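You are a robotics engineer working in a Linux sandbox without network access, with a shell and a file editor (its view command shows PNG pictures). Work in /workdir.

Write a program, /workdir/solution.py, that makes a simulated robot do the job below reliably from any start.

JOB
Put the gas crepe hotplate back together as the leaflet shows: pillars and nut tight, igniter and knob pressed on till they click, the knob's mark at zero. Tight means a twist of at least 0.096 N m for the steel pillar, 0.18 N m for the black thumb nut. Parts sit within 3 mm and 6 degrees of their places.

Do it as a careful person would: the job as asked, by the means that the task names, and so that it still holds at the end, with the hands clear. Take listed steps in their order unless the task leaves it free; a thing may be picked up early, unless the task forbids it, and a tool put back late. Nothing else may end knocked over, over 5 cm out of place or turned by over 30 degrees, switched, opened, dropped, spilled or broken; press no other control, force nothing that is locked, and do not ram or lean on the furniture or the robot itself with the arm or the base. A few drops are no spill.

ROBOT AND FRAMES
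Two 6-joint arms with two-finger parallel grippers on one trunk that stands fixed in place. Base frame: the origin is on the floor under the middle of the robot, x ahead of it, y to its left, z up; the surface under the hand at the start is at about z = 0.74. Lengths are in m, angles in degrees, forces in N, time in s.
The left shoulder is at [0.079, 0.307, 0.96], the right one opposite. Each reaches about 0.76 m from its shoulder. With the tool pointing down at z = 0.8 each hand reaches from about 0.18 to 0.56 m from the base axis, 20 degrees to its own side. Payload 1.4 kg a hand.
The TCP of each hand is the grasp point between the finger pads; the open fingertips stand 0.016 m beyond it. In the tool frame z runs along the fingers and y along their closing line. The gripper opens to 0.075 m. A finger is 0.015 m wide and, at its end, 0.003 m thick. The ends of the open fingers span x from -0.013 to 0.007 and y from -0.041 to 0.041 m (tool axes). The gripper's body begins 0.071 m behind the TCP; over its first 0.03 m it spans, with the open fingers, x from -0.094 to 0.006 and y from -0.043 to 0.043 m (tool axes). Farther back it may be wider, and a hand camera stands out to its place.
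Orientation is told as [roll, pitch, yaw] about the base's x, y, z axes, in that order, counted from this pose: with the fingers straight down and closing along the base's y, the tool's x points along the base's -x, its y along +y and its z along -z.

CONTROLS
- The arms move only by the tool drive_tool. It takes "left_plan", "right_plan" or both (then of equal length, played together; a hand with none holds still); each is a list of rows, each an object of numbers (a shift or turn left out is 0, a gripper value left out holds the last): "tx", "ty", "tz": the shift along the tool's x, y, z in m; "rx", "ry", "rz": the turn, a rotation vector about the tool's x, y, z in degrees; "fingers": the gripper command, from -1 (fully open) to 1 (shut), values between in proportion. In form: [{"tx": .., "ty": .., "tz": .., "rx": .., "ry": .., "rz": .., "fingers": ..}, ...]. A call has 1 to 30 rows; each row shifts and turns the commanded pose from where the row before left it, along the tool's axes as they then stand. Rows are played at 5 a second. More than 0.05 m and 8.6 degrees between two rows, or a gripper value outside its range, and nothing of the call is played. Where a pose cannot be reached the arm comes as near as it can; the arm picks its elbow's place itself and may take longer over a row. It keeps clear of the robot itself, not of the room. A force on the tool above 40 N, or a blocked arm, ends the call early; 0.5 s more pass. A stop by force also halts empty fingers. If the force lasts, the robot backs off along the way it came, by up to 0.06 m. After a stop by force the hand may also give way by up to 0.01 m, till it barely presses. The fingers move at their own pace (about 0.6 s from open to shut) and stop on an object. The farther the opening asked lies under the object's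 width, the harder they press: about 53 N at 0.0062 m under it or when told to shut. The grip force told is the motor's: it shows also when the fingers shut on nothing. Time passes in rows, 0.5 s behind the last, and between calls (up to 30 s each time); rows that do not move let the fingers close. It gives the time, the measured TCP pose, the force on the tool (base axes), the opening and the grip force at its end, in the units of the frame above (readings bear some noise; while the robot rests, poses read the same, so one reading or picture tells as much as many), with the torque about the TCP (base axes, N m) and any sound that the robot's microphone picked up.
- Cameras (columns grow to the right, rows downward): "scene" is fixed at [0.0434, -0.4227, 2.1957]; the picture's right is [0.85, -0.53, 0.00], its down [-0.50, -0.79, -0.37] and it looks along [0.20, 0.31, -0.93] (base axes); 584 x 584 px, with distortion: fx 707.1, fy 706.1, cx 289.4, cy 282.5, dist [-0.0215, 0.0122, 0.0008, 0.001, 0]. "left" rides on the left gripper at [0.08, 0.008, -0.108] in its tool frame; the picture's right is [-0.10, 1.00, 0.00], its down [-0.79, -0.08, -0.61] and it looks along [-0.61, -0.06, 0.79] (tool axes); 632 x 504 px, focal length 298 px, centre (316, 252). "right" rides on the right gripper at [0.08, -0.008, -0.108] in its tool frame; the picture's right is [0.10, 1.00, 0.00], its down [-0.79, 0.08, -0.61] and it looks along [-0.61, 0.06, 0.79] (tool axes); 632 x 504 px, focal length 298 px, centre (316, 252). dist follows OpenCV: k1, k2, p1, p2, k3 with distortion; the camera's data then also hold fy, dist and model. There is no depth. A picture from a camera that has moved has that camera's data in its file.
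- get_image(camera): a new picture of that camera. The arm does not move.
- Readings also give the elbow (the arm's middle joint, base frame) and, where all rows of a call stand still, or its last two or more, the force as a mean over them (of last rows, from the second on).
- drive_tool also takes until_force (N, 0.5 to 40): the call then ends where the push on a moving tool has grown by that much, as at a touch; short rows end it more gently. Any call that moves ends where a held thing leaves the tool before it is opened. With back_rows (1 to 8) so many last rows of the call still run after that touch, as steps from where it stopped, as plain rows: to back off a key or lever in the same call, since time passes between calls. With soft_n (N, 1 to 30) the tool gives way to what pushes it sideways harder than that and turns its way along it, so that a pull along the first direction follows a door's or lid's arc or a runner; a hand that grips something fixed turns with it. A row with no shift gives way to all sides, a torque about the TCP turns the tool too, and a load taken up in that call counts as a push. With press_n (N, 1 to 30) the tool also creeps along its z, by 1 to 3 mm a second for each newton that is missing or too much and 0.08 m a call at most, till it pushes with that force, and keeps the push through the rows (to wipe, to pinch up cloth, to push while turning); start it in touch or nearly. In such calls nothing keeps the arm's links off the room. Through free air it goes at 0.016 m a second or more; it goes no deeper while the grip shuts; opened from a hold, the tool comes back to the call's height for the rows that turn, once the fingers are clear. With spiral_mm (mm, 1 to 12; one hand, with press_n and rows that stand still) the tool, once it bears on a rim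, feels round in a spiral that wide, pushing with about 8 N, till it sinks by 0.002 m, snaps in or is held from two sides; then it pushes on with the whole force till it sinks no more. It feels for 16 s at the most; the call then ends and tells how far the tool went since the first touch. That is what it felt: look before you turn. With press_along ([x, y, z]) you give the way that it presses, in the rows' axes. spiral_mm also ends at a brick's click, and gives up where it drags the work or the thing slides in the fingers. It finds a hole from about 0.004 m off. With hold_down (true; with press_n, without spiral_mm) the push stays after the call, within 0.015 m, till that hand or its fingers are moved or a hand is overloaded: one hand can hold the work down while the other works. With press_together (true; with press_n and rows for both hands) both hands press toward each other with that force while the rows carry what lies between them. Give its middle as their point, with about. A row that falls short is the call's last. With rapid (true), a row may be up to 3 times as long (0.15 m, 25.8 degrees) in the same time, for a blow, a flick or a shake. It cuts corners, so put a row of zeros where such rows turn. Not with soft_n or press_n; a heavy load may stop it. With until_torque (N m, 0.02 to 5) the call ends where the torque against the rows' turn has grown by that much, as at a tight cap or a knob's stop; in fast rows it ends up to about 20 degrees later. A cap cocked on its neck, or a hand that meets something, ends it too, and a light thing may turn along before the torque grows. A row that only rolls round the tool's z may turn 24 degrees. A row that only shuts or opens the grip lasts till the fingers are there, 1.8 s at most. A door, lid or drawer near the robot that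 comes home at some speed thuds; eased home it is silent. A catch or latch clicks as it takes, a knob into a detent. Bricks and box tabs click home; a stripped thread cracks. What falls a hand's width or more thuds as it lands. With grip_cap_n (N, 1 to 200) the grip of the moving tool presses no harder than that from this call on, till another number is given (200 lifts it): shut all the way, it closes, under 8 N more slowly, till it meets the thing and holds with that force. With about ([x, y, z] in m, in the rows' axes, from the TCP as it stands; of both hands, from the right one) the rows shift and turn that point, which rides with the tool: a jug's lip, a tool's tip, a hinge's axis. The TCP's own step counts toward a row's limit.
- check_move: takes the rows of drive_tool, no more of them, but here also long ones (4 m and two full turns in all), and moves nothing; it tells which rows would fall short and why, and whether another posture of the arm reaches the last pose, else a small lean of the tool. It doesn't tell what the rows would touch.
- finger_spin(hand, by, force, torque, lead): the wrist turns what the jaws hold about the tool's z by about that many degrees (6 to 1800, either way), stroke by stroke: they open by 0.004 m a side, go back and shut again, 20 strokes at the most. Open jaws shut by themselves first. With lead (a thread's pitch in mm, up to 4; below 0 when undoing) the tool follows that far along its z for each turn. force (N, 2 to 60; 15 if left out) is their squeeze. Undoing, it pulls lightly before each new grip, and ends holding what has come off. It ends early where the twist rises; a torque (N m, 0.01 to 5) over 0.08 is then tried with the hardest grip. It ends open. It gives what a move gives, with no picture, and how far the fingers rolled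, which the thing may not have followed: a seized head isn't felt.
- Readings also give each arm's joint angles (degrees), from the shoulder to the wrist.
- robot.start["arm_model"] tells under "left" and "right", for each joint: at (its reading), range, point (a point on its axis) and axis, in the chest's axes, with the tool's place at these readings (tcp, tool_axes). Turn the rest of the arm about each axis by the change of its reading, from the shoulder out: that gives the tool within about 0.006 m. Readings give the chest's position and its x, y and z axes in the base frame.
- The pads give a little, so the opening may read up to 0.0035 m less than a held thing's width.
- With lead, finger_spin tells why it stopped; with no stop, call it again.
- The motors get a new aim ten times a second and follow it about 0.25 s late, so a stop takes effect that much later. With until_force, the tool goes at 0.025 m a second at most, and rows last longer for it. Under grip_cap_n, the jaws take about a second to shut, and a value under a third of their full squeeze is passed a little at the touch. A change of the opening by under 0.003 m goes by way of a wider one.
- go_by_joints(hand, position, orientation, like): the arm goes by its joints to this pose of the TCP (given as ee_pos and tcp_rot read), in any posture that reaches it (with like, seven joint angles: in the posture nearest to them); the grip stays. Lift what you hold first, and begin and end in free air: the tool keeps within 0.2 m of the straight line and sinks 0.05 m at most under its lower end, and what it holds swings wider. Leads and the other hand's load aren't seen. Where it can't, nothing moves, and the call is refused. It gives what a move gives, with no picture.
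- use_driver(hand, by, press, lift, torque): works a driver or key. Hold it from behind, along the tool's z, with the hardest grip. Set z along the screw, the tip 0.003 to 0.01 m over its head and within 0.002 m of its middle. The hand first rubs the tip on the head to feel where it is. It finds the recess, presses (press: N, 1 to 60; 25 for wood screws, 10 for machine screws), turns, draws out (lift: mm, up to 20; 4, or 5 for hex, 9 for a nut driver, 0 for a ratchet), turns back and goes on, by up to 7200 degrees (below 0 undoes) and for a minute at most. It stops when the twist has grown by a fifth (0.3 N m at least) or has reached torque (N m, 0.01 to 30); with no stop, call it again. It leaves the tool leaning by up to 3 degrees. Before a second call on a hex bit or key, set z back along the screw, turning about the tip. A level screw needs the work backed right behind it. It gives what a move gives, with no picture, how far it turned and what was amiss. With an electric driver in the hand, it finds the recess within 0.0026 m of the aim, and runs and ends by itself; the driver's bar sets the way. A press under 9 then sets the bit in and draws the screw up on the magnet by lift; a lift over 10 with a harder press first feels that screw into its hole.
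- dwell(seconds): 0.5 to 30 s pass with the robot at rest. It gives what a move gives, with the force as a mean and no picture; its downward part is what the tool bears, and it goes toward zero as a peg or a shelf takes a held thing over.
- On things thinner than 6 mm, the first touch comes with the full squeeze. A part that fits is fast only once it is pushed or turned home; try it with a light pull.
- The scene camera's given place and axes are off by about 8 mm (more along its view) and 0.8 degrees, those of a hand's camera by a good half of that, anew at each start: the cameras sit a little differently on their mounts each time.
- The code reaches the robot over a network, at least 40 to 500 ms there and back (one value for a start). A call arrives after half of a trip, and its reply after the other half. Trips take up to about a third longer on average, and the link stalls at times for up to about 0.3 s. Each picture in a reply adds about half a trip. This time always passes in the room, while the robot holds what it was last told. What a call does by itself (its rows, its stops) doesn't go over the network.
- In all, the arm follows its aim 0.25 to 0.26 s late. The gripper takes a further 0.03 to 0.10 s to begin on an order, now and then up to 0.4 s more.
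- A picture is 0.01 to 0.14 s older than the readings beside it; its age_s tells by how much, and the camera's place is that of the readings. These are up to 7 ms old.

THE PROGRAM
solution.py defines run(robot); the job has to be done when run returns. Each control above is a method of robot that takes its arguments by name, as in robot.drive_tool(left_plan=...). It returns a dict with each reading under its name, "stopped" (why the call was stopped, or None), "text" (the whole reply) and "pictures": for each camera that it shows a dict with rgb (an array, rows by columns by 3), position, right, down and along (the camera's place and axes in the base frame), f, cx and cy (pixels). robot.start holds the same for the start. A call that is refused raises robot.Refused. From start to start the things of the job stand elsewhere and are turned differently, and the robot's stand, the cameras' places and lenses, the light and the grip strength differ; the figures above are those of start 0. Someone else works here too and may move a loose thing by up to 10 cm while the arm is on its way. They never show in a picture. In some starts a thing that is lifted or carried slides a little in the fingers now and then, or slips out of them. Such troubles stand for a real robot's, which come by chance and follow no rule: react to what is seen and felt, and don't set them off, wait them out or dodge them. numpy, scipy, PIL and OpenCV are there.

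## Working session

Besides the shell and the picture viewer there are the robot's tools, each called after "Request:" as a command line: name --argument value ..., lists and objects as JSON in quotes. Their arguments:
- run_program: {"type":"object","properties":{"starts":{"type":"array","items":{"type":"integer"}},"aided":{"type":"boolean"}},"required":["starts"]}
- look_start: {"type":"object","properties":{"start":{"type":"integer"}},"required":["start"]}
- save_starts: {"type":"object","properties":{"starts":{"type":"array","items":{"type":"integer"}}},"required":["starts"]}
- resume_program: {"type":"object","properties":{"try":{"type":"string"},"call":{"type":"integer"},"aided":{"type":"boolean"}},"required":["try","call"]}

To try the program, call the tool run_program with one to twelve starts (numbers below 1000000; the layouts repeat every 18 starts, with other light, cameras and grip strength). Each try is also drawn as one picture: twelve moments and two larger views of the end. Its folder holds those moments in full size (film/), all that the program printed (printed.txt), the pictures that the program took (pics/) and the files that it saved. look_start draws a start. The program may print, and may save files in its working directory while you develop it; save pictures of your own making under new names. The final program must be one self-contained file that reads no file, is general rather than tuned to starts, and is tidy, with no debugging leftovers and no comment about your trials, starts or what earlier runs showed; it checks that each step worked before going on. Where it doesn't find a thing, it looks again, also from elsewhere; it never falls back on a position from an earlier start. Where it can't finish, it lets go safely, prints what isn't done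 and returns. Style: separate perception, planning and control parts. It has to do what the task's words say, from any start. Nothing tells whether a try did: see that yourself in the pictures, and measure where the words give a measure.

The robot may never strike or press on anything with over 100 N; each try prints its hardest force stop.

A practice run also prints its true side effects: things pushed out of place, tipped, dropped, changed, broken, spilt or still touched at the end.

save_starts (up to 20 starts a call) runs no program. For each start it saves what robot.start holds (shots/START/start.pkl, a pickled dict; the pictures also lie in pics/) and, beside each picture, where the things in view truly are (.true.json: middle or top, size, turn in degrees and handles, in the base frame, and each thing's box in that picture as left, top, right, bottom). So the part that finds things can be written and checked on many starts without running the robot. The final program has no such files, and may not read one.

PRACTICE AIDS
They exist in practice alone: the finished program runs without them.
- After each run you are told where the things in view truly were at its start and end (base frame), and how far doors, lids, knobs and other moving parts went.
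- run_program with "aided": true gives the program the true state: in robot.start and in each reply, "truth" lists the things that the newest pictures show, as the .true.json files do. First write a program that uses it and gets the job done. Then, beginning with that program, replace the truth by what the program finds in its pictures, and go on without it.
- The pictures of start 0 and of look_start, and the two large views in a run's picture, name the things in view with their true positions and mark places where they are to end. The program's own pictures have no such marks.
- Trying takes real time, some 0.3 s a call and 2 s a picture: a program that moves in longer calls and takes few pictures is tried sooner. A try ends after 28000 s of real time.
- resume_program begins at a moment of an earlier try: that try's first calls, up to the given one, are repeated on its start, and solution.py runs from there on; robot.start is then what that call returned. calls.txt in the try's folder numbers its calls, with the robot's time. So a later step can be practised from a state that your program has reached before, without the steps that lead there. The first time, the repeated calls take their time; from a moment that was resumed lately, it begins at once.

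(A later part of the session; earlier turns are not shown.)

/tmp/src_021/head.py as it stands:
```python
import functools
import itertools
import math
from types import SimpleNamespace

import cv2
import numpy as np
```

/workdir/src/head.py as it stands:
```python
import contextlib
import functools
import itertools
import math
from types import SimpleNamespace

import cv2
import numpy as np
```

```bash
cd /workdir; for s in 181 182 183 184 185 186 188 192 193 195 196 197; do echo "--- $s retakes $(grep -c retake runs/023_start$s/trace.txt)"; grep '!!\|search' runs/023_start$s/trace.txt | grep -v 'look' | sed -E 's/ +/ /g; s/; the commanded.*//; s/tru.*//' | cut -c1-125; done
```

```text
--- 181 retakes 7
314 844s !! a star burner is not where it was 
323 863s search star burner 3 [ 317.8 -268. 741.7] 0.0 
--- 182 retakes 36
135 334s !! the left arm stopped: stopped in row 2 (left hand): the held thing left the tool
144 350s search steel pillar 3 [473. 282.7 749.6] 0.0 
344 813s !! a steel pillar is stuck 
385 885s !! a steel pillar does not go on 
417 953s !! the left arm stopped: stopped in row 4 (left hand): the held thing left the tool
450 1010s search steel pillar 11 [829.4 274.8 740.2] 78.51653082586591 
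460 1029s !! a steel pillar has been moved 
460 1029s !! GIVE UP 
839 2051s !! the left arm stopped: stopped in row 1 (left hand): the held thing left the tool
849 2072s search brass flame cap 3 [430.4 -44. 738.8] 0.0 
925 2254s !! a brass flame cap does not go on 
1021 2456s !! not seen 
1021 2456s !! a brass flame cap is not where it was 
1143 2700s !! a brass flame cap is not to be found 
1143 2700s !! GIVE UP 
--- 183 retakes 7
386 1019s !! a copper sleeve is not where it was 
401 1042s search copper sleeve 6 [736.8 -58.8 740.7] 0.0 
419 1092s !! a copper sleeve is not where it was 
452 1142s search copper sleeve 11 [739.6 -67.5 748.3] 81.87022494970654 
492 1208s search copper sleeve 11 [740.8 -53.8 742.5] 29.344340267520497 
524 1268s search copper sleeve 11 [738.7 -53.8 741.4] 27.235590200940102 
524 1268s !! no copper sleeve is within reach 
536 1295s !! a copper sleeve is not where it was 
536 1295s !! GIVE UP 
543 1310s !! a star burner is not where it was 
552 1328s search star burner 3 [ 402.3 -464.7 740.6] 0.0 
901 2157s !! the baking plate sits askew 
943 2243s !! the baking plate sits askew 
--- 184 retakes 43
427 1115s !! a black thumb nut is not where it was 
744 1772s !! the left arm stopped: row 1 (row 1: the arm can't take that pose from this posture; short by 0.0 m and 4.0 degre
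780 1871s search baking plate 11 [488.2 -19.7 845.1] 0.6828865595023732 
--- 185 retakes 270
835 2118s !! the baking plate sits askew 
900 2244s !! the baking plate sits askew 
958 2354s !! the baking plate sits askew 
1023 2483s !! the baking plate sits askew 
1023 2483s !! GIVE UP 
1032 2506s !! a gas knob is not where it was 
1172 2784s search gas knob 32 [279.3 -16.6 739.6] 0.0 
1301 3107s !! a gas knob does not go on 
1336 3202s !! a gas knob is not seen in the fingers 
1435 3471s !! a gas knob does not go on 
1435 3471s !! GIVE UP 
--- 186 retakes 2
443 1297s !! the left arm stopped: stopped in row 13 (left hand): the held thing left the tool
458 1321s search brass flame cap 6 [656.9 57.8 741.4] 0.0 
696 1856s !! a brass flame cap does not go on 
788 2073s !! a brass flame cap does not go on 
879 2289s !! a brass flame cap does not go on 
971 2509s !! a brass flame cap does not go on 
971 2509s !! GIVE UP 
1035 2655s !! the baking plate sits askew 
--- 188 retakes 4
194 442s !! the left arm stopped: stopped in row 2 (left hand): the held thing left the tool
203 456s search steel pillar 3 [412. 332.3 764. ] 102.57691811086697 
--- 192 retakes 54
446 984s !! a black thumb nut is not where it was 
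459 999s search black thumb nut 3 [ 399.6 -275.9 739.5] 0.0 
634 1438s !! a brass flame cap is not where it was 
643 1451s search brass flame cap 3 [725. 66.1 739.5] 0.0 
657 1491s !! a brass flame cap is not where it was 
666 1504s search brass flame cap 3 [725.3 66.1 739.5] 0.0 
685 1553s !! a brass flame cap is not where it was 
694 1566s search brass flame cap 3 [725.5 65.8 739.5] 0.0 
709 1609s !! a brass flame cap is not where it was 
709 1609s !! GIVE UP 
714 1619s !! a brass flame cap is not where it was 
723 1632s search brass flame cap 3 [725.8 65.6 739.5] 0.0 
737 1668s !! a brass flame cap is not where it was 
746 1681s search brass flame cap 3 [727.1 65. 739.5] 0.0 
760 1719s !! a brass flame cap is not where it was 
769 1732s search brass flame cap 3 [729.6 63.1 739.5] 0.0 
782 1768s !! a brass flame cap is not where it was 
782 1768s !! GIVE UP 
--- 193 retakes 19
339 992s !! a copper sleeve is not where it was 
348 1007s search copper sleeve 3 [ 402. -241.5 742.8] 0.0 
355 1026s !! the fingers do not get round a copper sleeve 
445 1234s !! a black thumb nut has been moved 
469 1308s !! a black thumb nut is not where it was 
478 1324s search black thumb nut 3 [ 753.5 -170.7 743.7] 0.0 
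485 1352s !! the right arm stopped: stopped in row 6 (right hand): the force on the tool passed its limit at 40 N (the readin
511 1430s !! a black thumb nut is not where it was 
511 1430s !! GIVE UP 
546 1507s !! not seen 
546 1507s !! a brass flame cap is not where it was 
581 1587s search brass flame cap 11 [572.8 -48.5 799.8] 123.57876095794745 
670 1802s !! a brass flame cap does not go on 
802 2108s !! the right arm stopped: stopped in row 8 (right hand): the force on the tool passed its limit at 40 N (the readin
929 2398s search brass flame cap 11 [586.7 -48.1 796.8] 98.78439730729797 
977 2511s search brass flame cap 11 [567.9 -61.8 811.8] 99.44753752941003 
985 2524s !! no brass flame cap is within reach 
1026 2617s search brass flame cap 11 [586.6 -47. 796.9] 99.16439133913279 
1066 2714s search brass flame cap 11 [584.3 -45.3 796. ] 92.5489751686019 
1074 2730s !! no brass flame cap is within reach 
1115 2826s search brass flame cap 11 [586.6 -44.3 795.9] 95.90747407684016 
1159 2922s search brass flame cap 11 [584.9 -45.1 795.8] 94.08089849575528 
1167 2938s !! no brass flame cap is within reach 
1210 3036s search brass flame cap 11 [586.5 -47.6 795.2] 91.17201402567241 
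1256 3137s search brass flame cap 11 [585.1 -51.6 793.9] 86.03063156842533 
1266 3155s !! no brass flame cap is within reach 
1266 3155s !! GIVE UP 
--- 195 retakes 6
544 1391s !! the left arm stopped: stopped in row 13 (left hand): the held thing left the tool
--- 196 retakes 14
454 1078s !! a black thumb nut is not seen in the fingers 
815 1896s !! the baking plate sits askew 
817 1902s !! a baking plate has been moved 
893 2071s !! the baking plate sits askew 
906 2102s !! the right arm stopped: stopped in row 17 (right hand): the arm was blocked
906 2102s !! GIVE UP 
--- 197 retakes 5
110 266s !! the right arm stopped: stopped in row 8 (right hand): the held thing left the tool
120 286s search steel pillar 3 [329. 10.4 750.7] 91.49034373872799 
180 409s !! the fingers do not get round a steel pillar 
288 615s !! a steel pillar is not where it was 
311 658s !! a steel pillar is not where it was 
311 658s !! GIVE UP 
535 1230s !! the right arm stopped: stopped in row 9 (right hand): the held thing left the tool
544 1243s search star burner 3 [ 432.8 -526.7 742.7] 0.0 
574 1303s !! a black thumb nut is not where it was 
583 1315s search black thumb nut 3 [ 670.4 -484.4 742.7] 0.0 
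782 1792s !! a brass flame cap does not go on 
931 2077s !! the left arm stopped: row 1 (row 1: the arm can't take that pose from this posture; short by 0.0 m and 3.0 degre
967 2168s search baking plate 11 [544.8 -86.7 843.9] 0.8769939268958681 
1026 2289s !! the baking plate sits askew 
```

```bash
cd /workdir; ls; wc -l src/*; ls runs | tail -20; cat dev/f.sh; cat dev/build.py; cat dev/exE.py; cat dev/mode.py
```

```text
dev
pics
runs
shots
solution.py
src
start0
view
   209 src/a_kin.py
   250 src/b_vision.py
   122 src/c_shapes.py
   203 src/d_calib.py
   231 src/e_parts.py
   358 src/f_find.py
    70 src/g_track.py
     9 src/head.py
   184 src/k_space.py
   307 src/l_plan.py
   181 src/m_motion.py
   263 src/p_bench.py
   433 src/q_hand.py
   203 src/r_job.py
  3023 total
022_start169
022_start170
022_start171
022_start174
022_start175
022_start176
022_start177
022_start178
023_start181
023_start182
023_start183
023_start184
023_start185
023_start186
023_start188
023_start192
023_start193
023_start195
023_start196
023_start197
#!/bin/bash
# f.sh start a b [exclude] [width]
d=$(ls -d /workdir/runs/*_start$1 | tail -1)
awk -v a=$2 -v b=$3 '$1>=a && $1<=b' $d/trace.txt | grep -vE "^[0-9]* [0-9]*s (turn stop|examine|zzz$4)" | sed -E 's/ +/ /g; s/\[ /[/g; s/ \]/]/g' | cut -c1-${5:-140}
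import sys,glob
parts=['/workdir/src/head.py']+sorted(glob.glob('/workdir/src/[a-y]_*.py'))+['/workdir/dev/'+a for a in sys.argv[1:]]
open('/workdir/solution.py','w').write('\n\n'.join(open(p).read().strip('\n')+'\n' for p in parts))
np.set_printoptions(precision=1,suppress=True,linewidth=200)
DBG=SimpleNamespace(robot=None,f=None,k=0,truth=[],skip=[],loose=[],failed=[],limit=3100)
def dbg(*a,view=None,things=()):
    tag=''
    if view is not None:
        DBG.k+=1; tag='#%d'%DBG.k
        im=cv2.resize(view.rgb.astype(np.uint8),None,fx=2,fy=2,interpolation=cv2.INTER_CUBIC)
        for t in things:
            uv=view.project(t.pose.apply(t.kind.outline(t.pose.inv().apply(view.camera.p)).points))
            for u,ok in zip(uv,view.shows(uv)):
                if np.abs(u).max()<3000: cv2.circle(im,tuple(int(x) for x in np.rint(((u+.5)*2-.5)*8)),8,(0,255,0) if ok else (255,0,255),-1,cv2.LINE_AA,3)
        os.makedirs('dbg',exist_ok=True); cv2.imwrite('dbg/%03d.jpg'%DBG.k,im[...,::-1],[1,88])
        DBG.robot.note(k=DBG.k,tag=a[0],camera=(view.camera.p,view.camera.R),mount=(view.mount.p,view.mount.R),things=[(t.kind.name,t.pose.p,t.pose.R) for t in things])
    print(DBG.robot.n,'%.0fs'%DBG.robot.t,*[np.round(np.array(x,float),2).tolist() if isinstance(x,list) else x for x in a],tag,file=DBG.f,flush=True)
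def tru(bench,thing):
    """estimate minus truth (mm), both relative to the body"""
    T=DBG.robot.truth; B=[t for t in T if t['name']=='hotplate body'] or [t for t in DBG.robot.start.get('truth',[]) if t['name']=='hotplate body']
    L=[t for t in T if t['name']==thing.kind.name]
    if not B or not L: return ''
    R=rot_z(B[0]['yaw']+90); b=bench.calibration.body
    shift=b.p-(np.r_[B[0]['centre'][:2],.74]+R@[.0205,0,0])
    t=min(L,key=lambda t:length(np.array(t['centre'])+shift-thing.middle))
    return 'tru %s T%d Y%d z%.0f'%((thing.middle-shift-t['centre'])*1000,t['tilt'],t['yaw'],t['foot_top_z'][0]*1000-740)
def dev_plan(job):
    b=job.bench; B=b.calibration.body
    dbg('survey',len(b.things),'table %.1f'%(b.table*1000),B.p*1000,'%.1f'%B.yaw,' '.join('%s %.2f'%(t.kind.name.split()[-1][:3],t.merit) for t in b.things))
    pickle.dump((B.p,B.R,[(t.kind.name,t.pose.p,t.pose.R,t.merit) for t in b.things],b.border,b.calibration.x),open('found.pkl','wb'))
    MODE(B)
def run(robot):
    import traceback
    robot=DBG.robot=Rec(robot); DBG.f=open('trace.txt','w'); job=Job(robot)
    try: job.work(); print("done",robot.t,DBG.failed)
    except Exception as e: dbg(traceback.format_exc()); print('FAIL',robot.t,repr(e))
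def MODE(B): pass
```

```bash
cd /workdir; cat src/r_job.py
```

```text
# ======================================================================================
# The job, step by step as the leaflet lists it
# ======================================================================================

ATTEMPTS, NUT_PAUSE = 6, 1800

# For parts that have play on their seats: how far off (mm, degrees of tilt, degrees of turn) they may be left.
LEEWAY = {BURNER: (9.0, 9.0, 3.5), PLATE: (2.4, 1.3, 3.5), KNOB: (9.0, 9.0, 4.5)}


class Askew(Setback):
    """A part was seen to sit badly; it only has to be set anew."""


class Job:
    def __init__(self, robot):
        self.bench = Bench(robot)
        self.hands, self.part, self.body_slid = Hands(self.bench), None, False

    def choose_leg(self, kind, seat):
        """The next leg of the loose part that is easiest to bring to this seat."""
        bench, body = self.bench, self.bench.calibration.body
        for _ in range(2):
            loose = [thing for thing in bench.things if thing.kind is kind and thing.seat is None]
            for thing in sorted(loose, key=lambda thing: (thing.setbacks, thing.pose.tilt > 45, length(thing.middle - body.p))):
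                leg = Route(bench.linkages, thing, body @ seat, bench.space, bench.border).first_leg()
                if leg:
                    return leg
            bench.things = [thing for thing in bench.things if thing not in loose]
            bench.search(kind, loose[0].middle if loose else None)
        raise Setback(f"no {kind.name} is within reach")

    def carry(self, kind, seat):
        """Takes a loose part to this seat, or to a stop on its way there."""
        hands, leg = self.hands, self.choose_leg(kind, seat)
        thing = self.part = leg.thing
        dbg("==", kind.name, leg.hand, leg.final, "drag" * leg.hold.drags, "cost %.1f" % leg.cost, "lean %.0f/%.0f" % tuple(angle_between(leg.hold.at(p, leg.yaw).R[:, 2], -UP) for p in (thing.pose, leg.goal)), thing.pose.p * 1000, "" if leg.final else leg.goal.p * 1000)  #DBG
        if leg.hold.drags:
            hands.drag(leg)
            return
        hands.pick(leg)
        goal = hands.place(leg.goal, leg.final)
        if leg.final and kind in (IGNITER, KNOB):
            hands.click(goal)
        hands.release()
        thing.pose, thing.seat = (goal, seat) if leg.final else (goal, None)
        self.bench.calibration.bare &= not (leg.final and kind is SHIELD)

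    def approve(self, thing):
        """Takes a part as fast if it is seen to sit well; else it is to be set anew."""
        seen = self.hands.check(thing)
        shift, tilt, turn = LEEWAY.get(thing.kind, (5.0, math.inf, math.inf))
        off = seen.minus(thing.pose)
        thing.fast = length(off[:3]) < shift and length(off[3:5]) < tilt and abs(off[5]) < turn
        if not thing.fast:
            thing.pose, thing.seat = seen, None
            raise Askew(f"the {thing.kind.name} sits askew")
        if thing.kind in LEEWAY:
            thing.pose = seen if thing.kind is PLATE else Pose(thing.pose.p, rot_z(seen.yaw))

    def fasten(self, thing):
        """Screws a part tight; if it is then seen to stand proud of its seat, it is screwed on."""
        if thing.kind is NUT:
            if thing.screwed < NUT_PAUSE:
                self.hands.screw(thing, NUT_PAUSE)
            self.straighten_burner()
        for _ in range(2):
            self.hands.screw(thing)
            thing.pose = self.bench.calibration.body @ thing.seat
            proud = self.hands.check(thing).minus(thing.pose)[2]
            if proud < 2.3:
                break
            thing.screwed = max(0.0, THREADS[thing.kind][0] - 360 * proud)
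        else:
            print(f"A {thing.kind.name} will not turn further, but seems to stand {proud:.0f} mm proud.")
        thing.fast = True

    def clear_hand(self):
        """Gets the hand clear after a setback; what it holds is put down on the table."""
        bench, hands = self.bench, self.hands
        arm, grasp = bench.arm, hands.grasp
        if grasp and grasp.firm and grasp.thing.seat is None:
            grasp.bear(0.0)
            space = bench.space.without(grasp.thing)
            goal = plan_put_down(arm.linkage, grasp.thing.kind, grasp.in_tool, grasp.hold.opening, space, bench.border) or grasp.origin
            hands.place(goal, False)
            hands.release()
            grasp.thing.pose = goal
        elif grasp:
            hands.release()
        else:
            hands.let_go(arm, arm.opening + 0.012 * arm.squeezing)

    def recover(self, trouble):
        """Clears the hand, and looks for the part that has gone astray or else at the body."""
        bench, hands, grasp = self.bench, self.hands, self.hands.grasp
        if bench.busy is None or not bench.things or isinstance(trouble, Askew):
            return
        lost = grasp.thing if grasp and not grasp.firm else getattr(trouble, "thing", None)
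        if hands.focus and (grasp or not lost):
            bench.shunned.append(hands.focus)
        if self.part:
            self.part.setbacks += 1
        hands.focus = None
        self.clear_hand()
        if lost not in bench.things or lost.seat is not None:
            bench.locate_body(bench.busy)
        if lost in bench.things and lost.seat is not None:
            hands.check(lost)
        elif lost in bench.things:
            bench.things.remove(lost)
            bench.search(lost.kind, lost.middle).setbacks = lost.setbacks - 1

    def straighten_burner(self):
        """The burner creeps round as the nut is turned; before that is tight, it is turned back."""
        bench, burner = self.bench, self.bench.seated(BURNER)
        if burner is None: return  #DBG
        for _ in range(3):
            view = bench.arm.picture()
            bench.sight(bench.arm, view)
            turn = (bench.calibration.body.yaw + burner.seat.yaw - self.hands.see_burner(view, 9.0).yaw + 30) % 60 - 30
            leg = abs(turn) > 2.5 and plan_burner_turn(bench.linkages, burner, turn, bench.space)
            if not leg:
                return
            dbg("== turn burner", leg.hand, turn, leg.cost)  #DBG
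            self.hands.turn_burner(leg)
            burner.pose = burner.pose @ Pose(R=rot_z(turn))

    def mount(self, kind, seat):
        """Brings a part of this kind to its seat and fastens it."""
        bench = self.bench
        for _ in range(5):
            if not any(thing.seat is seat for thing in bench.things):
                self.carry(kind, seat)
        thing = next((thing for thing in bench.things if thing.seat is seat), None)
        if thing is None:
            raise Setback(f"a {kind.name} does not get to its seat")
        if kind in THREADS:
            self.fasten(thing)
        else:
            self.approve(thing)

    def draw_body_near(self):
        """Slides the body a little nearer if a stud is too far off to screw a pillar on."""
        leg = plan_body_shift(self.bench.linkages, self.bench.calibration.body, self.bench.space)
        if leg and not self.body_slid:
            dbg("== body", leg.hand, leg.cost, (leg.goal.p - leg.thing.pose.p) * 1000)  #DBG
            self.hands.slide_body(leg)
            self.body_slid = True
            self.bench.locate_body(leg.hand, 3, 3)

    def insist(self, step, *details):
        """Does a step; after a setback it clears up and tries anew."""
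        trouble, self.bench.body_checked = None, False
        for _ in range(ATTEMPTS):
            try:
                if trouble:
                    self.recover(trouble)
                return step(*details)
            except Setback as setback:
                dbg("!!", setback)  #DBG
                if _ >= 3: break  #DBG
                trouble = setback
            except Exception:  #DBG
                import traceback; dbg("!! BUG", traceback.format_exc()); break  #DBG
        dbg("!! GIVE UP"); DBG.failed.append(details and details[0].name)  #DBG
        if len(DBG.failed) >= 2 or self.bench.robot.t > DBG.limit: raise Setback("dev stop")  #DBG
        try: self.clear_hand()  #DBG
        except Exception as e: dbg("!! recover", repr(e))  #DBG
        return  #DBG
        raise trouble

    def work(self):
        self.insist(self.bench.survey)
        dev_plan(self)  #DBG
        self.insist(self.draw_body_near)
        for kind, seats in SEATS.items():
            if kind in DBG.skip: continue  #DBG
            for seat in seats:
                if self.bench.robot.t > DBG.limit: raise Setback("dev time")  #DBG
                self.insist(self.mount, kind, seat)
        self.bench.park(self.bench.busy)

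    def give_up(self, trouble):
        """Lets go safely and tells what is left to do."""
        for step in (self.clear_hand, lambda: self.bench.park(self.bench.busy)):
            try:
                if self.bench.busy:
                    step()
            except Setback as setback:
                print(f"While clearing up: {setback}.")
        done = [thing.kind for thing in self.bench.things if thing.seat is not None and thing.fast]
        left = [f"{len(seats) - done.count(kind)} x {kind.name}" for kind, seats in SEATS.items() if done.count(kind) < len(seats)]
        print(f"Not finished, because {trouble}. Still to be fitted: {', '.join(left) or 'nothing'}.")


def run(robot):
    job = Job(robot)
    try:
        job.work()
        print("The hotplate is put together.")
    except Setback as trouble:
        job.give_up(trouble)
```

```bash
cd /workdir; sed -n 1,220p src/q_hand.py
```

```text
# ======================================================================================
# Control: picking up, fitting, pressing and tightening
# ======================================================================================

HOVER = 0.05
WEIGHTS = {PLATE: 7.0, BURNER: 4.0}
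SLACK = {PLATE: 2.5, BURNER: 1.5, SHIELD: 0.7}

# For each threaded kind: the least turn (degrees) that it needs, and the twist (N m) that it is given.
THREADS = {PILLAR: (1000, 0.108), NUT: (2000, 0.2)}
THREAD_GRIP, TOUCH, DABS = 42, 2.0, 12

# How a part may shift in the fingers: as they close, when it slides, and when it lies still.
CLOSING, SLIDING, RESTING = np.array([(1.0, 0.7, 0.5, 1, 2, 1), (2.5, 0.7, 6, 1.5, 5, 1.5), (0.25, 0.25, 0.3, 0.5, 1.0, 0.5)])
CAMERA_PLAY = (0.55, 0.55, 0.55, 0.16, 0.16, 0.16)


class Astray(Setback):
    """A thing is not where it was thought to be."""

    def __init__(self, thing):
        super().__init__(f"a {thing.kind.name} is not where it was")
        self.thing = thing


class Grasp:
    """A part in a hand."""

    def __init__(self, arm, leg, track):
        self.arm, self.thing, self.hold, self.yaw, self.track = arm, leg.thing, leg.hold, leg.yaw, track
        seen, meant = arm.pose.inv() @ track.pose, self.hold.at(Pose(), self.yaw)
        self.in_tool = seen.shifted([0.0, -(seen @ meant).p[1], 0.0])
        self.origin, self.sighted = self.thing.pose, False

    @property
    def pose(self):
        return self.arm.pose @ self.in_tool

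    @property
    def firm(self):
        return -0.0042 < self.arm.opening - self.hold.width < 0.003

    def tool_for(self, pose):
        return pose @ self.in_tool.inv()

    def height_over(self, goal):
        return self.pose.p[2] - goal.p[2]

    def bear(self, force):
        """From the next move on, the arm carries the part's weight less this force."""
        self.arm.load = (UP * (WEIGHTS.get(self.thing.kind, 0.0) - force), self.in_tool.p)

    def creep(self, goal, heights, **options):
        """Moves the part through these heights over the goal. Returns the height at which it ends."""
        self.arm.creep(*[self.tool_for(goal.raised(height)) for height in heights], **options)
        return self.height_over(goal)

    def press(self, goal, height, force):
        """Bears down on the part where it is. Returns the height at which it ends."""
        self.bear(force)
        try:
            return self.creep(goal, [height] * 4)
        finally:
            self.bear(0.0)

    def refit(self, view, others, spread=RESTING):
        """Measures how the part lies in the fingers; a spread's axes are across, along the closing line, and up.

        Tells whether the part was well seen."""
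        tool, kind = view.camera @ view.mount.inv(), self.thing.kind
        across = unit(np.cross(tool.R[:, 1], UP))
        pivot = Pose(tool.apply([-0.003, 0.0, 0.01]), np.c_[across, tool.R[:, 1], np.cross(across, tool.R[:, 1])])
        before, play = self.track.at(tool @ self.in_tool), [1, 1, 1, 2, 1, 3] if kind in SLACK else 1
        still = before.loosened(spread * play * (2 if kind is SHIELD and spread is CLOSING else 1), pivot).fitted(view, others)
        moved = before.loosened(SLIDING * play, pivot).fitted(view, others, (7, 5, 3, 2), 500) if still.share < 0.7 else still
        slid = moved.share > max(still.share + 0.18, 0.45) and moved.agree > still.agree + 4 and moved.pixels_from(still, view) > 1.5
        after = moved if slid else still
        dbg("in hand", "%.2f|%.2f/%d" % (still.share, moved.share, moved.count), (pivot.inv() @ after.pose).minus(pivot.inv() @ before.pose), "SLID" * int(slid), view=view, things=[after])  #DBG
        if after.share > 0.35:
            self.track, self.in_tool = after, tool.inv() @ after.pose
        self.thing.pose = tool @ self.in_tool
        return after.share > 0.35


class Hands:
    """The skills by which parts are moved and fastened."""

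    def __init__(self, bench):
        self.bench, self.grasp, self.focus = bench, None, None

    def watch(self, arm, thing, track=None):
        """Fits a thing in a new picture, going on from its track unless it has been moved. Returns the new track."""
        bench, view = self.bench, arm.picture()
        if thing.seat is not None and bench.sight(arm, view):
            dbg("sight True", (arm.drift @ thing.pose).minus(thing.pose))  #DBG
            return Track(thing.kind, thing.pose).loosened(CAMERA_PLAY)
        others, sag = bench.surroundings(thing, view), np.interp(reach_to(thing.pose.p), (0.5, 0.7), (1.5, 3.5))
        sway, spin = (1.5, 10) if thing.pose.tilt > 2 else (0.6, 4)
        spread = (6, 6, sag, sway, sway, spin) if thing.seat is None else (2, 2, 1, 0.5, 0.5, 2)
        after = track and track.loosened(CAMERA_PLAY, arm.pose).fitted(view, others)
        if not after or after.share < 0.55:
            anew = Track(thing.kind, thing.pose).loosened(spread).fitted(view, others, (9, 5, 3, 2), 500)
            after = anew if not after or (anew.share > after.share + 0.2 and anew.agree > after.agree + 4) else after
        dbg("watch", "%.2f/%d" % (after.share, after.count), after.pose.minus(thing.pose), tru(self.bench, after), view=view, things=[after])  #DBG
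        if after.share < 0.33:
            raise Astray(thing)
        thing.pose = levelled(after.pose)
        return after.at(thing.pose)

    def reach_round(self, hand, thing, hold, yaw):
        """Brings the open fingers round a thing, once two pictures agree on where it is. Returns the arm and the thing's track."""
        bench, arm, way = self.bench, self.bench.take_arm(hand), hold.way_out(thing.pose, yaw)
        self.focus, planned = (hand, hold.at(thing.pose, yaw)), thing.middle

        def above(height):
            tool = hold.at(thing.pose, yaw)
            return within_reach(arm.linkage, tool.shifted(way * height), tool if height < 0.035 else None)

        opening = max(hold.opening, 0.03 * hold.drags)
        arm.settle(*bench.path(arm, above(HOVER + 0.025), opening), opening=opening, tries=1)
        track = self.watch(arm, thing)
        for _ in range(3):
            if length((thing.middle - planned)[:2]) > 0.012:
                raise Setback(f"a {thing.kind.name} has been moved")
            before = thing.middle
            arm.settle(above(HOVER - 0.01), tries=2, within=2.0)
            track = self.watch(arm, thing, track)
            if length(thing.middle - before) < 0.004:
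                break
        else:
            raise Astray(thing)
        if hold.drags:
            arm.grip(10)
        arm.settle(*[above(height) for height in np.linspace(HOVER - 0.018, 0.0, 5)], tries=3, shake=0.8, within=1.2)
        dbg("down", arm.pose.minus(above(0.0)), "q", arm.q)  #DBG
        if length(arm.pose.p - above(0.0).p) > 0.005:
            raise Setback(f"the fingers do not get round a {thing.kind.name}")
        return arm, track

    def centre(self, arm, leg, track):
        """A last look from between the open fingers, and a last small move if it calls for one."""
        thing, view = leg.thing, arm.picture()
        after = track.loosened(CAMERA_PLAY, arm.pose).fitted(view, self.bench.surroundings(thing, view))
        dbg("centre", "%.2f/%d" % (after.share, after.count), after.pose.minus(thing.pose), view=view, things=[after])  #DBG
        if after.share < 0.45:
            return track
        thing.pose = levelled(after.pose)
        if length(after.middle - track.middle) > 0.002:
            arm.settle(leg.hold.at(thing.pose, leg.yaw), tries=1, shake=0.6)
        return after.at(thing.pose)

    def take_hold(self, leg):
        arm, track = self.reach_round(leg.hand, leg.thing, leg.hold, leg.yaw)
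        grasp = self.grasp = Grasp(arm, leg, self.centre(arm, leg, track) if leg.thing.seat is None else track)
        arm.grip(leg.hold.force)
        dbg("grip", "%.1f" % (arm.opening * 1000), arm.reply[arm.hand + "_gripper_force"])  #DBG
        if not grasp.firm:
            raise Astray(leg.thing)
        return grasp, arm

    def pick(self, leg):
        thing, (grasp, arm) = leg.thing, self.take_hold(leg)
        view = arm.picture()
        grasp.refit(view, self.bench.surroundings(thing, view), CLOSING)
        thing.seat, start = None, arm.pose
        if thing.kind in WEIGHTS:
            for share in (0.5, 1.0):
                grasp.bear(WEIGHTS[thing.kind] * (1 - share))
                arm.move(*[start.raised(0.007 * share)] * 2, shift=0.003, turn=0.7)
        arm.move(*column(arm.linkage, start, start.p[2] + 0.03, 0.008), shift=0.01)
        dbg("lifted", arm.pose.minus(start.raised(0.03)), arm.reply[arm.hand + "_wrist_force"])  #DBG

    def let_go(self, arm, opening, way=UP):
        """Opens the fingers and draws them off the part."""
        arm.relax()
        arm.open(opening)
        self.grasp, start = None, arm.pose
        arm.creep(*[within_reach(arm.linkage, start.shifted(way * height), start if height < 0.04 else None)
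                    for height in np.linspace(0.006, HOVER + 0.005, 9)], rest=1)

    def release(self):
        grasp = self.grasp
        grasp.thing.pose = grasp.pose
        self.let_go(grasp.arm, grasp.hold.opening, grasp.hold.way_out(grasp.pose, grasp.yaw))

    def drag(self, leg):
        """Draws a far part nearer under the flat of the fingers."""
        thing, shift = leg.thing, leg.goal.p - leg.thing.pose.p
        arm, _ = self.reach_round(leg.hand, thing, leg.hold, leg.yaw)
        start = leg.hold.at(thing.pose, leg.yaw).raised(-0.002)
        arm.load = (-UP * (3.0 + 1.5 * WEIGHTS.get(thing.kind, 0.0)), [-0.003, 0.0, 0.016])
        arm.creep(*[start] * 4)
        dbg("drag from", arm.pose.minus(start), arm.reply[arm.hand + "_wrist_force"])  #DBG
        dbg("pic", view=arm.picture(), things=[thing])  #DBG
        arm.creep(*[start.shifted(shift * share) for share in np.linspace(0, 1, 24)], shake=0.4)
        dbg("drag to", arm.pose.minus(start), shift * 1000, arm.reply[arm.hand + "_wrist_force"])  #DBG
        thing.pose = thing.pose.shifted((arm.pose.p - start.p) * [1, 1, 0])
        dbg("pic", view=arm.picture(), things=[thing])  #DBG
        arm.load, end = None, start.shifted(shift)
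        arm.creep(*[end.raised(height) for height in np.linspace(0.0, HOVER, 9)])

    def slide_body(self, leg):
        """Pulls the body by its post, ever harder, till it has come the way."""
        shift = leg.goal.p - leg.thing.pose.p
        grasp, arm = self.take_hold(leg)
        start, come = arm.pose, 0.0
        for force in np.arange(3.0, 24.0, 1.5):
            arm.load = (unit(shift) * force, [-0.003, 0.0, 0.008])
            arm.creep(*[start.shifted(shift * share) for share in np.linspace(come, min(come + 0.4, 1.0), 6)], shake=0.4)
            come = (arm.pose.p - start.p) @ shift / (shift @ shift)
            dbg("slide", force, "%.2f" % come, arm.pose.minus(start), arm.reply[arm.hand + "_wrist_force"])  #DBG
            if come > 0.93:
                break
        arm.relax()
        shift = (arm.pose.p - start.p) * [1, 1, 0]
        self.bench.calibration.put_body(self.bench.calibration.body.shifted(shift), 3, 3)
        self.let_go(arm, leg.hold.opening + 0.01)

    def turn_burner(self, leg):
        """Turns the burner on its post by one of its nozzles."""
```

```bash
cd /workdir; sed -n 221,440p src/q_hand.py
```

```text
        grasp, arm = self.take_hold(leg)
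        start, end = arm.pose, leg.goal @ leg.thing.pose.inv() @ arm.pose
        arm.settle(*[start.blend(end, share) for share in np.linspace(0.2, 1, 5)], shake=0.6, within=1.5)
        dbg("turned burner", arm.pose.minus(end), end.minus(start))  #DBG
        self.let_go(arm, leg.hold.opening)

    def aim_at(self, goal, seated):
        """Looks where the seat truly is and how the part lies in the fingers. Returns the goal, and whether the part was well seen."""
        grasp, bench = self.grasp, self.bench
        if not grasp.firm:
            raise Astray(grasp.thing)
        view, grasp.thing.pose = grasp.arm.picture(), grasp.pose
        matched = seated and bench.sight(grasp.arm, view, grasp.thing, SLACK.get(grasp.thing.kind, 0.0))
        grasp.sighted, grasp.thing.pose = grasp.sighted or matched, grasp.pose
        seen = grasp.refit(view, bench.surroundings(grasp.thing, view))
        if seated: dbg("sight", matched, "drift", (grasp.arm.drift @ goal).minus(goal), "part", grasp.pose.minus(goal), tru(bench, Thing(grasp.thing.kind, grasp.pose)))  #DBG
        if seated and grasp.thing.kind is CAP:
            if not bench.seated(BURNER): return goal, seen  #DBG
            grasp.thing.blot_out(view)
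            nozzle = min(self.see_burner(view, 2.0).apply(NOZZLES), key=lambda point: length(point - goal.p))
            goal = Pose([*nozzle[:2], goal.p[2]], goal.R)
        return goal, seen

    def see_burner(self, view, turn):
        """The seated burner's pose in a view; it may have turned by about so many degrees."""
        burner = self.bench.seated(BURNER)
        seen = Track(BURNER, burner.pose).loosened((0.8, 0.8, 0.4, 0.3, 0.3, turn)).fitted(
            view, self.bench.neighbours(burner), (5, 3, 2), 200 * (turn > 2))
        dbg("burner", "%.2f/%d" % (seen.share, seen.count), seen.pose.minus(burner.pose), "yaw %.1f" % wrap(seen.pose.yaw - self.bench.calibration.body.yaw), tru(self.bench, seen), view=view, things=[seen])  #DBG
        if seen.share < 0.3:
            return burner.pose
        burner.pose = Pose(burner.pose.p, rot_z(seen.pose.yaw))
        return seen.pose

    def lower(self, goal):
        """Lowers the part in stages over the goal, as far as it follows. Returns its height over the goal."""
        grasp, level = self.grasp, self.grasp.height_over(goal)
        while level > -0.004:
            aimed = level - 0.009
            level = grasp.creep(goal, np.linspace(level, aimed, 6)[1:])
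            dbg("lower %.1f" % (aimed * 1000), grasp.pose.minus(goal), grasp.arm.sounds)  #DBG
            if level > aimed + 0.004:
                halted, level = level, grasp.press(goal, level, TOUCH)
                dbg("bear", grasp.pose.minus(goal), grasp.arm.sounds)  #DBG
                if level > halted - 0.0015:
                    break
        return level

    def feel_on(self, goal):
        """Lowers the part onto its peg; where it lands on top, it is dabbed about till it sinks. Tells whether it did."""
        grasp, (peg, enough) = self.grasp, FITS[self.grasp.thing.kind]
        hunt = Hunt(grasp.track.at(grasp.pose).foot_covariance + np.eye(2) * (1.0 if grasp.sighted else 2.0) ** 2)
        level, aim, lag = self.lower(goal), np.zeros(3), np.zeros(3)
        for _ in range(DABS):
            landed = (grasp.pose.p - goal.p) * [1, 1, 0]
            if not enough <= level < peg + 0.007 or length(landed - aim) > 0.009:
                break
            lag += 0.5 * (landed - aim - lag)
            aim = hunt.next_after(landed) - lag
            trial = goal.shifted(aim)
            grasp.creep(trial, level + np.array([4, 6, 5, 5, 4, 3, 2, 1, 0, -1]) / 1000, shake=0.7)
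            dbg("dab", aim[:2] * 1000, (aim + lag)[:2] * 1000, grasp.pose.minus(goal)[:3])  #DBG
            if grasp.press(trial, level, TOUCH) < level - 0.0015:
                level = self.lower(trial)
            dbg("  pressed", grasp.pose.minus(goal), grasp.arm.sounds)  #DBG
        return level < enough

    def lift_off(self, goal, height):
        """Raises the part from where it rests to this height over the goal; one that is stuck fast is let go."""
        grasp = self.grasp
        for pull in (0.0, 2.0, 5.0):
            grasp.bear(-pull)
            level = grasp.height_over(goal)
            level = grasp.creep(goal, [*np.arange(level, height, 0.004), max(level, height)], rest=1)
            grasp.bear(0.0)
            if level > height - 0.006:
                return
        self.release()
        raise Setback(f"a {grasp.thing.kind.name} is stuck")

    def see_from(self, lookout, spread):
        """Measures the held part against the body in a picture from the other hand. Tells whether both were well seen."""
        grasp, view = self.grasp, lookout.picture()
        if not grasp.firm:
            raise Astray(grasp.thing)
        grasp.thing.pose = grasp.pose
        matched = self.bench.sight(lookout, view, grasp.thing)
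        seen = grasp.track.at(grasp.pose).loosened(spread).fitted(view, self.bench.guards, (7, 5, 3, 2), 400)
        dbg("lookout", matched, "%.2f/%d" % (seen.share, seen.count), seen.pose.minus(grasp.pose), "off", seen.pose.minus(self.bench.calibration.body @ SEATS[PLATE][0])[:5], tru(self.bench, seen), view=view, things=[seen])  #DBG
        if not matched or seen.share < 0.42 or seen.agree < 25:
            return False
        grasp.track, grasp.in_tool = seen, grasp.arm.pose.inv() @ seen.pose
        return True

    def guide_down(self, goal):
        """The plate hides the body from the hand that holds it, so the other hand watches it go down. Tells whether that could be done."""
        grasp, arm = self.grasp, self.grasp.arm
        with self.bench.lookout() as lookout:
            if not lookout or not self.see_from(lookout, (5, 5, 4, 1.2, 1.2, 2)):
                return False
            for attempt in range(4):
                for height in (0.006, 0.002) if attempt else (0.014, 0.006, 0.002):
                    grasp.bear(0.0)
                    arm.settle(grasp.tool_for(goal.raised(height)), within=0.8, shake=0.8, tries=2, shift=0.004)
                    self.see_from(lookout, (1.2, 1.2, 1.2, 0.6, 0.6, 0.7))
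                arm.settle(grasp.tool_for(goal), shake=0.6, tries=1)
                arm.relax()
                self.see_from(lookout, (1.2, 1.2, 1.2, 0.6, 0.6, 0.7))
                off = grasp.pose.minus(goal)
                dbg("laid", off)  #DBG
                if length(off[:2]) < 1.2 + 0.2 * attempt and off[2] < 3 and abs(off[5]) < 2.5:
                    break
        return True

    def place(self, goal, seated):
        """Carries the held part over its goal and lowers it till it sits. Returns where the goal proved to be."""
        grasp, kind = self.grasp, self.grasp.thing.kind
        arm, peg = grasp.arm, FITS[kind][0] if seated else 0.0
        self.focus = arm.hand, grasp.tool_for(goal)
        arm.settle(*self.bench.path(arm, grasp.tool_for(goal.raised(peg + 0.026)), grasp=grasp), tries=1, shift=0.03)
        (goal, seen_high), arm.sounds = self.aim_at(goal, seated), ""
        if seated and kind is PLATE and self.guide_down(goal):
            return goal
        for _ in range(2):
            arm.settle(within_reach(arm.linkage, grasp.tool_for(goal.raised(peg + 0.008))), tries=2, within=1.5)
            goal, seen_low = self.aim_at(goal, seated)
            if seated and not (seen_high or seen_low):
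                raise Setback(f"a {kind.name} is not seen in the fingers")
            if seated and not grasp.sighted and not self.bench.body_checked and kind not in (PLATE, KNOB):
                raise Setback("the hotplate's body is not seen where it was")
            arm.settle(grasp.tool_for(goal.raised(peg + 0.004)), within=0.9, shake=0.9)
            dbg("over", grasp.pose.minus(goal), "q", arm.q)  #DBG
            if not seated:
                self.lower(goal)
            elif length((grasp.pose.p - goal.p)[:2]) > 0.006:
                break
            if not seated or self.feel_on(goal):
                return goal
            self.lift_off(goal, peg + 0.01)
        raise Setback(f"a {kind.name} does not go on")

    def click(self, goal):
        """Presses the held part home, ever harder, till it is heard to click."""
        grasp, arm = self.grasp, self.grasp.arm

        def clicked():
            return "snap" in arm.sounds or "click" in arm.sounds

        for force in (4, 6, 9, 12, 15, 19):
            if not clicked():
                grasp.press(goal, -0.002, force)
                dbg("press", force, grasp.pose.minus(goal), arm.sounds)  #DBG
        if not clicked():
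            self.lift_off(goal, FITS[grasp.thing.kind][0] + 0.01)
            raise Setback(f"a {grasp.thing.kind.name} does not click home")

    def screw(self, thing, pause=math.inf):
        """Screws a part down stroke by stroke, till it resists the full twist at once or has made the turn at which to pause.

        Stops that come too early are the joints' own friction; then it takes more twist to stop a stroke."""
        space, (needed, twist) = self.bench.space.without(thing), THREADS[thing.kind]
        thing.pose = self.bench.calibration.body @ thing.seat.raised(0.0012)
        plans = {hand: plan_stroke(linkage, thing.kind, thing.pose, space) for hand, linkage in self.bench.linkages.items()}
        hand = max(HANDS, key=lambda hand: plans[hand][0] if plans[hand] else -math.inf)
        if not plans[hand]:
            raise Setback(f"a {thing.kind.name} cannot be turned")
        _, hold, first, last = plans[hand]
        dbg("strokes", hand, first, last, angle_between(hold.tool.R[:, 2], -UP))  #DBG
        arm, _ = self.reach_round(hand, thing, hold, first)
        stroke = [hold.at(thing.pose, yaw) for yaw in np.linspace(first, last, 2 + int((first - last) / 8.2))]
        arm.grip(THREAD_GRIP)
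        resisted, doubts, limit = 0, 0, thing.screwed + 1.6 * needed
        while thing.screwed < limit and resisted < 8:
            if abs(arm.opening - hold.width) > 0.004:
                raise Astray(thing)
            stopped = arm.turn(*stroke[1:], torque=twist * 2 ** min(doubts // 2, 3))
            reached = int(np.argmin([length(vec_of(pose.R.T @ arm.pose.R)) for pose in stroke]))
            turned = reached * (first - last) / (len(stroke) - 1)
            thing.screwed += turned
            doubts += stopped and thing.screwed < needed
            resisted = resisted * (turned < 20) + 1 if stopped else 0
            dbg("stroke", "%.0f" % thing.screwed, stopped, doubts, "%.2f" % arm.twist(thing.pose.p), arm.pose.minus(stroke[reached]), "%.1f" % (arm.opening * 1000), arm.reply[hand + "_gripper_force"], arm.sounds, tru(self.bench, thing)[-4:])  #DBG
            tight = thing.screwed > needed and resisted >= (4 if doubts > 1 else 2)
            if tight or thing.screwed > min(pause, 1.3 * needed if doubts > 1 else math.inf):
                break
            firmer = 6 * max(0.0, 1 + (thing.screwed - needed) / 200)
            arm.regrip(*stroke[reached::-1], opening=hold.opening, force=THREAD_GRIP + firmer)
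        self.let_go(arm, hold.opening)
        if thing.screwed >= limit:
            raise Setback(f"a {thing.kind.name} does not get tight")

    def check(self, thing):
        """Where a part that was put on its seat is, seen from the hand that left it or else from elsewhere."""
        bench, arm, poses, best = self.bench, self.bench.arm, [], (thing, 0.0)
        spread = (2, 2, 2, 1.5, 1.5, 4) if thing.kind is PLATE else (0.7, 0.7, 2.0, 0.5, 0.5, 8)
        for attempt in range(3):
            if attempt or thing.kind is PLATE:
                target = bench.calibration.body.apply([-0.09, 0.0, 0.07]) if thing.kind is PLATE else thing.middle
                view = bench.look_at(arm.hand, target, 0.22, poses, floor=0.15)
            else:
                view = arm.picture()
            if view:
                matched = bench.sight(arm, view)
                seen = Track(thing.kind, thing.pose).loosened(spread).fitted(view, bench.surroundings(thing, view), (7, 5, 3, 2), 400)
                dbg("check", matched, "%.2f/%d" % (seen.share, seen.count), seen.pose.minus(thing.pose), tru(bench, seen), view=view, things=[seen])  #DBG
                best = max(best, (seen, seen.share * (1.0 if matched else 0.7)), key=lambda fit: fit[1])
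            if best[1] > 0.45:
                break
        if best[1] < 0.3:
            dbg("!! not seen")  #DBG
            thing.seat, thing.fast, thing.screwed = None, False, 0.0
            raise Astray(thing)
        return best[0].pose
```

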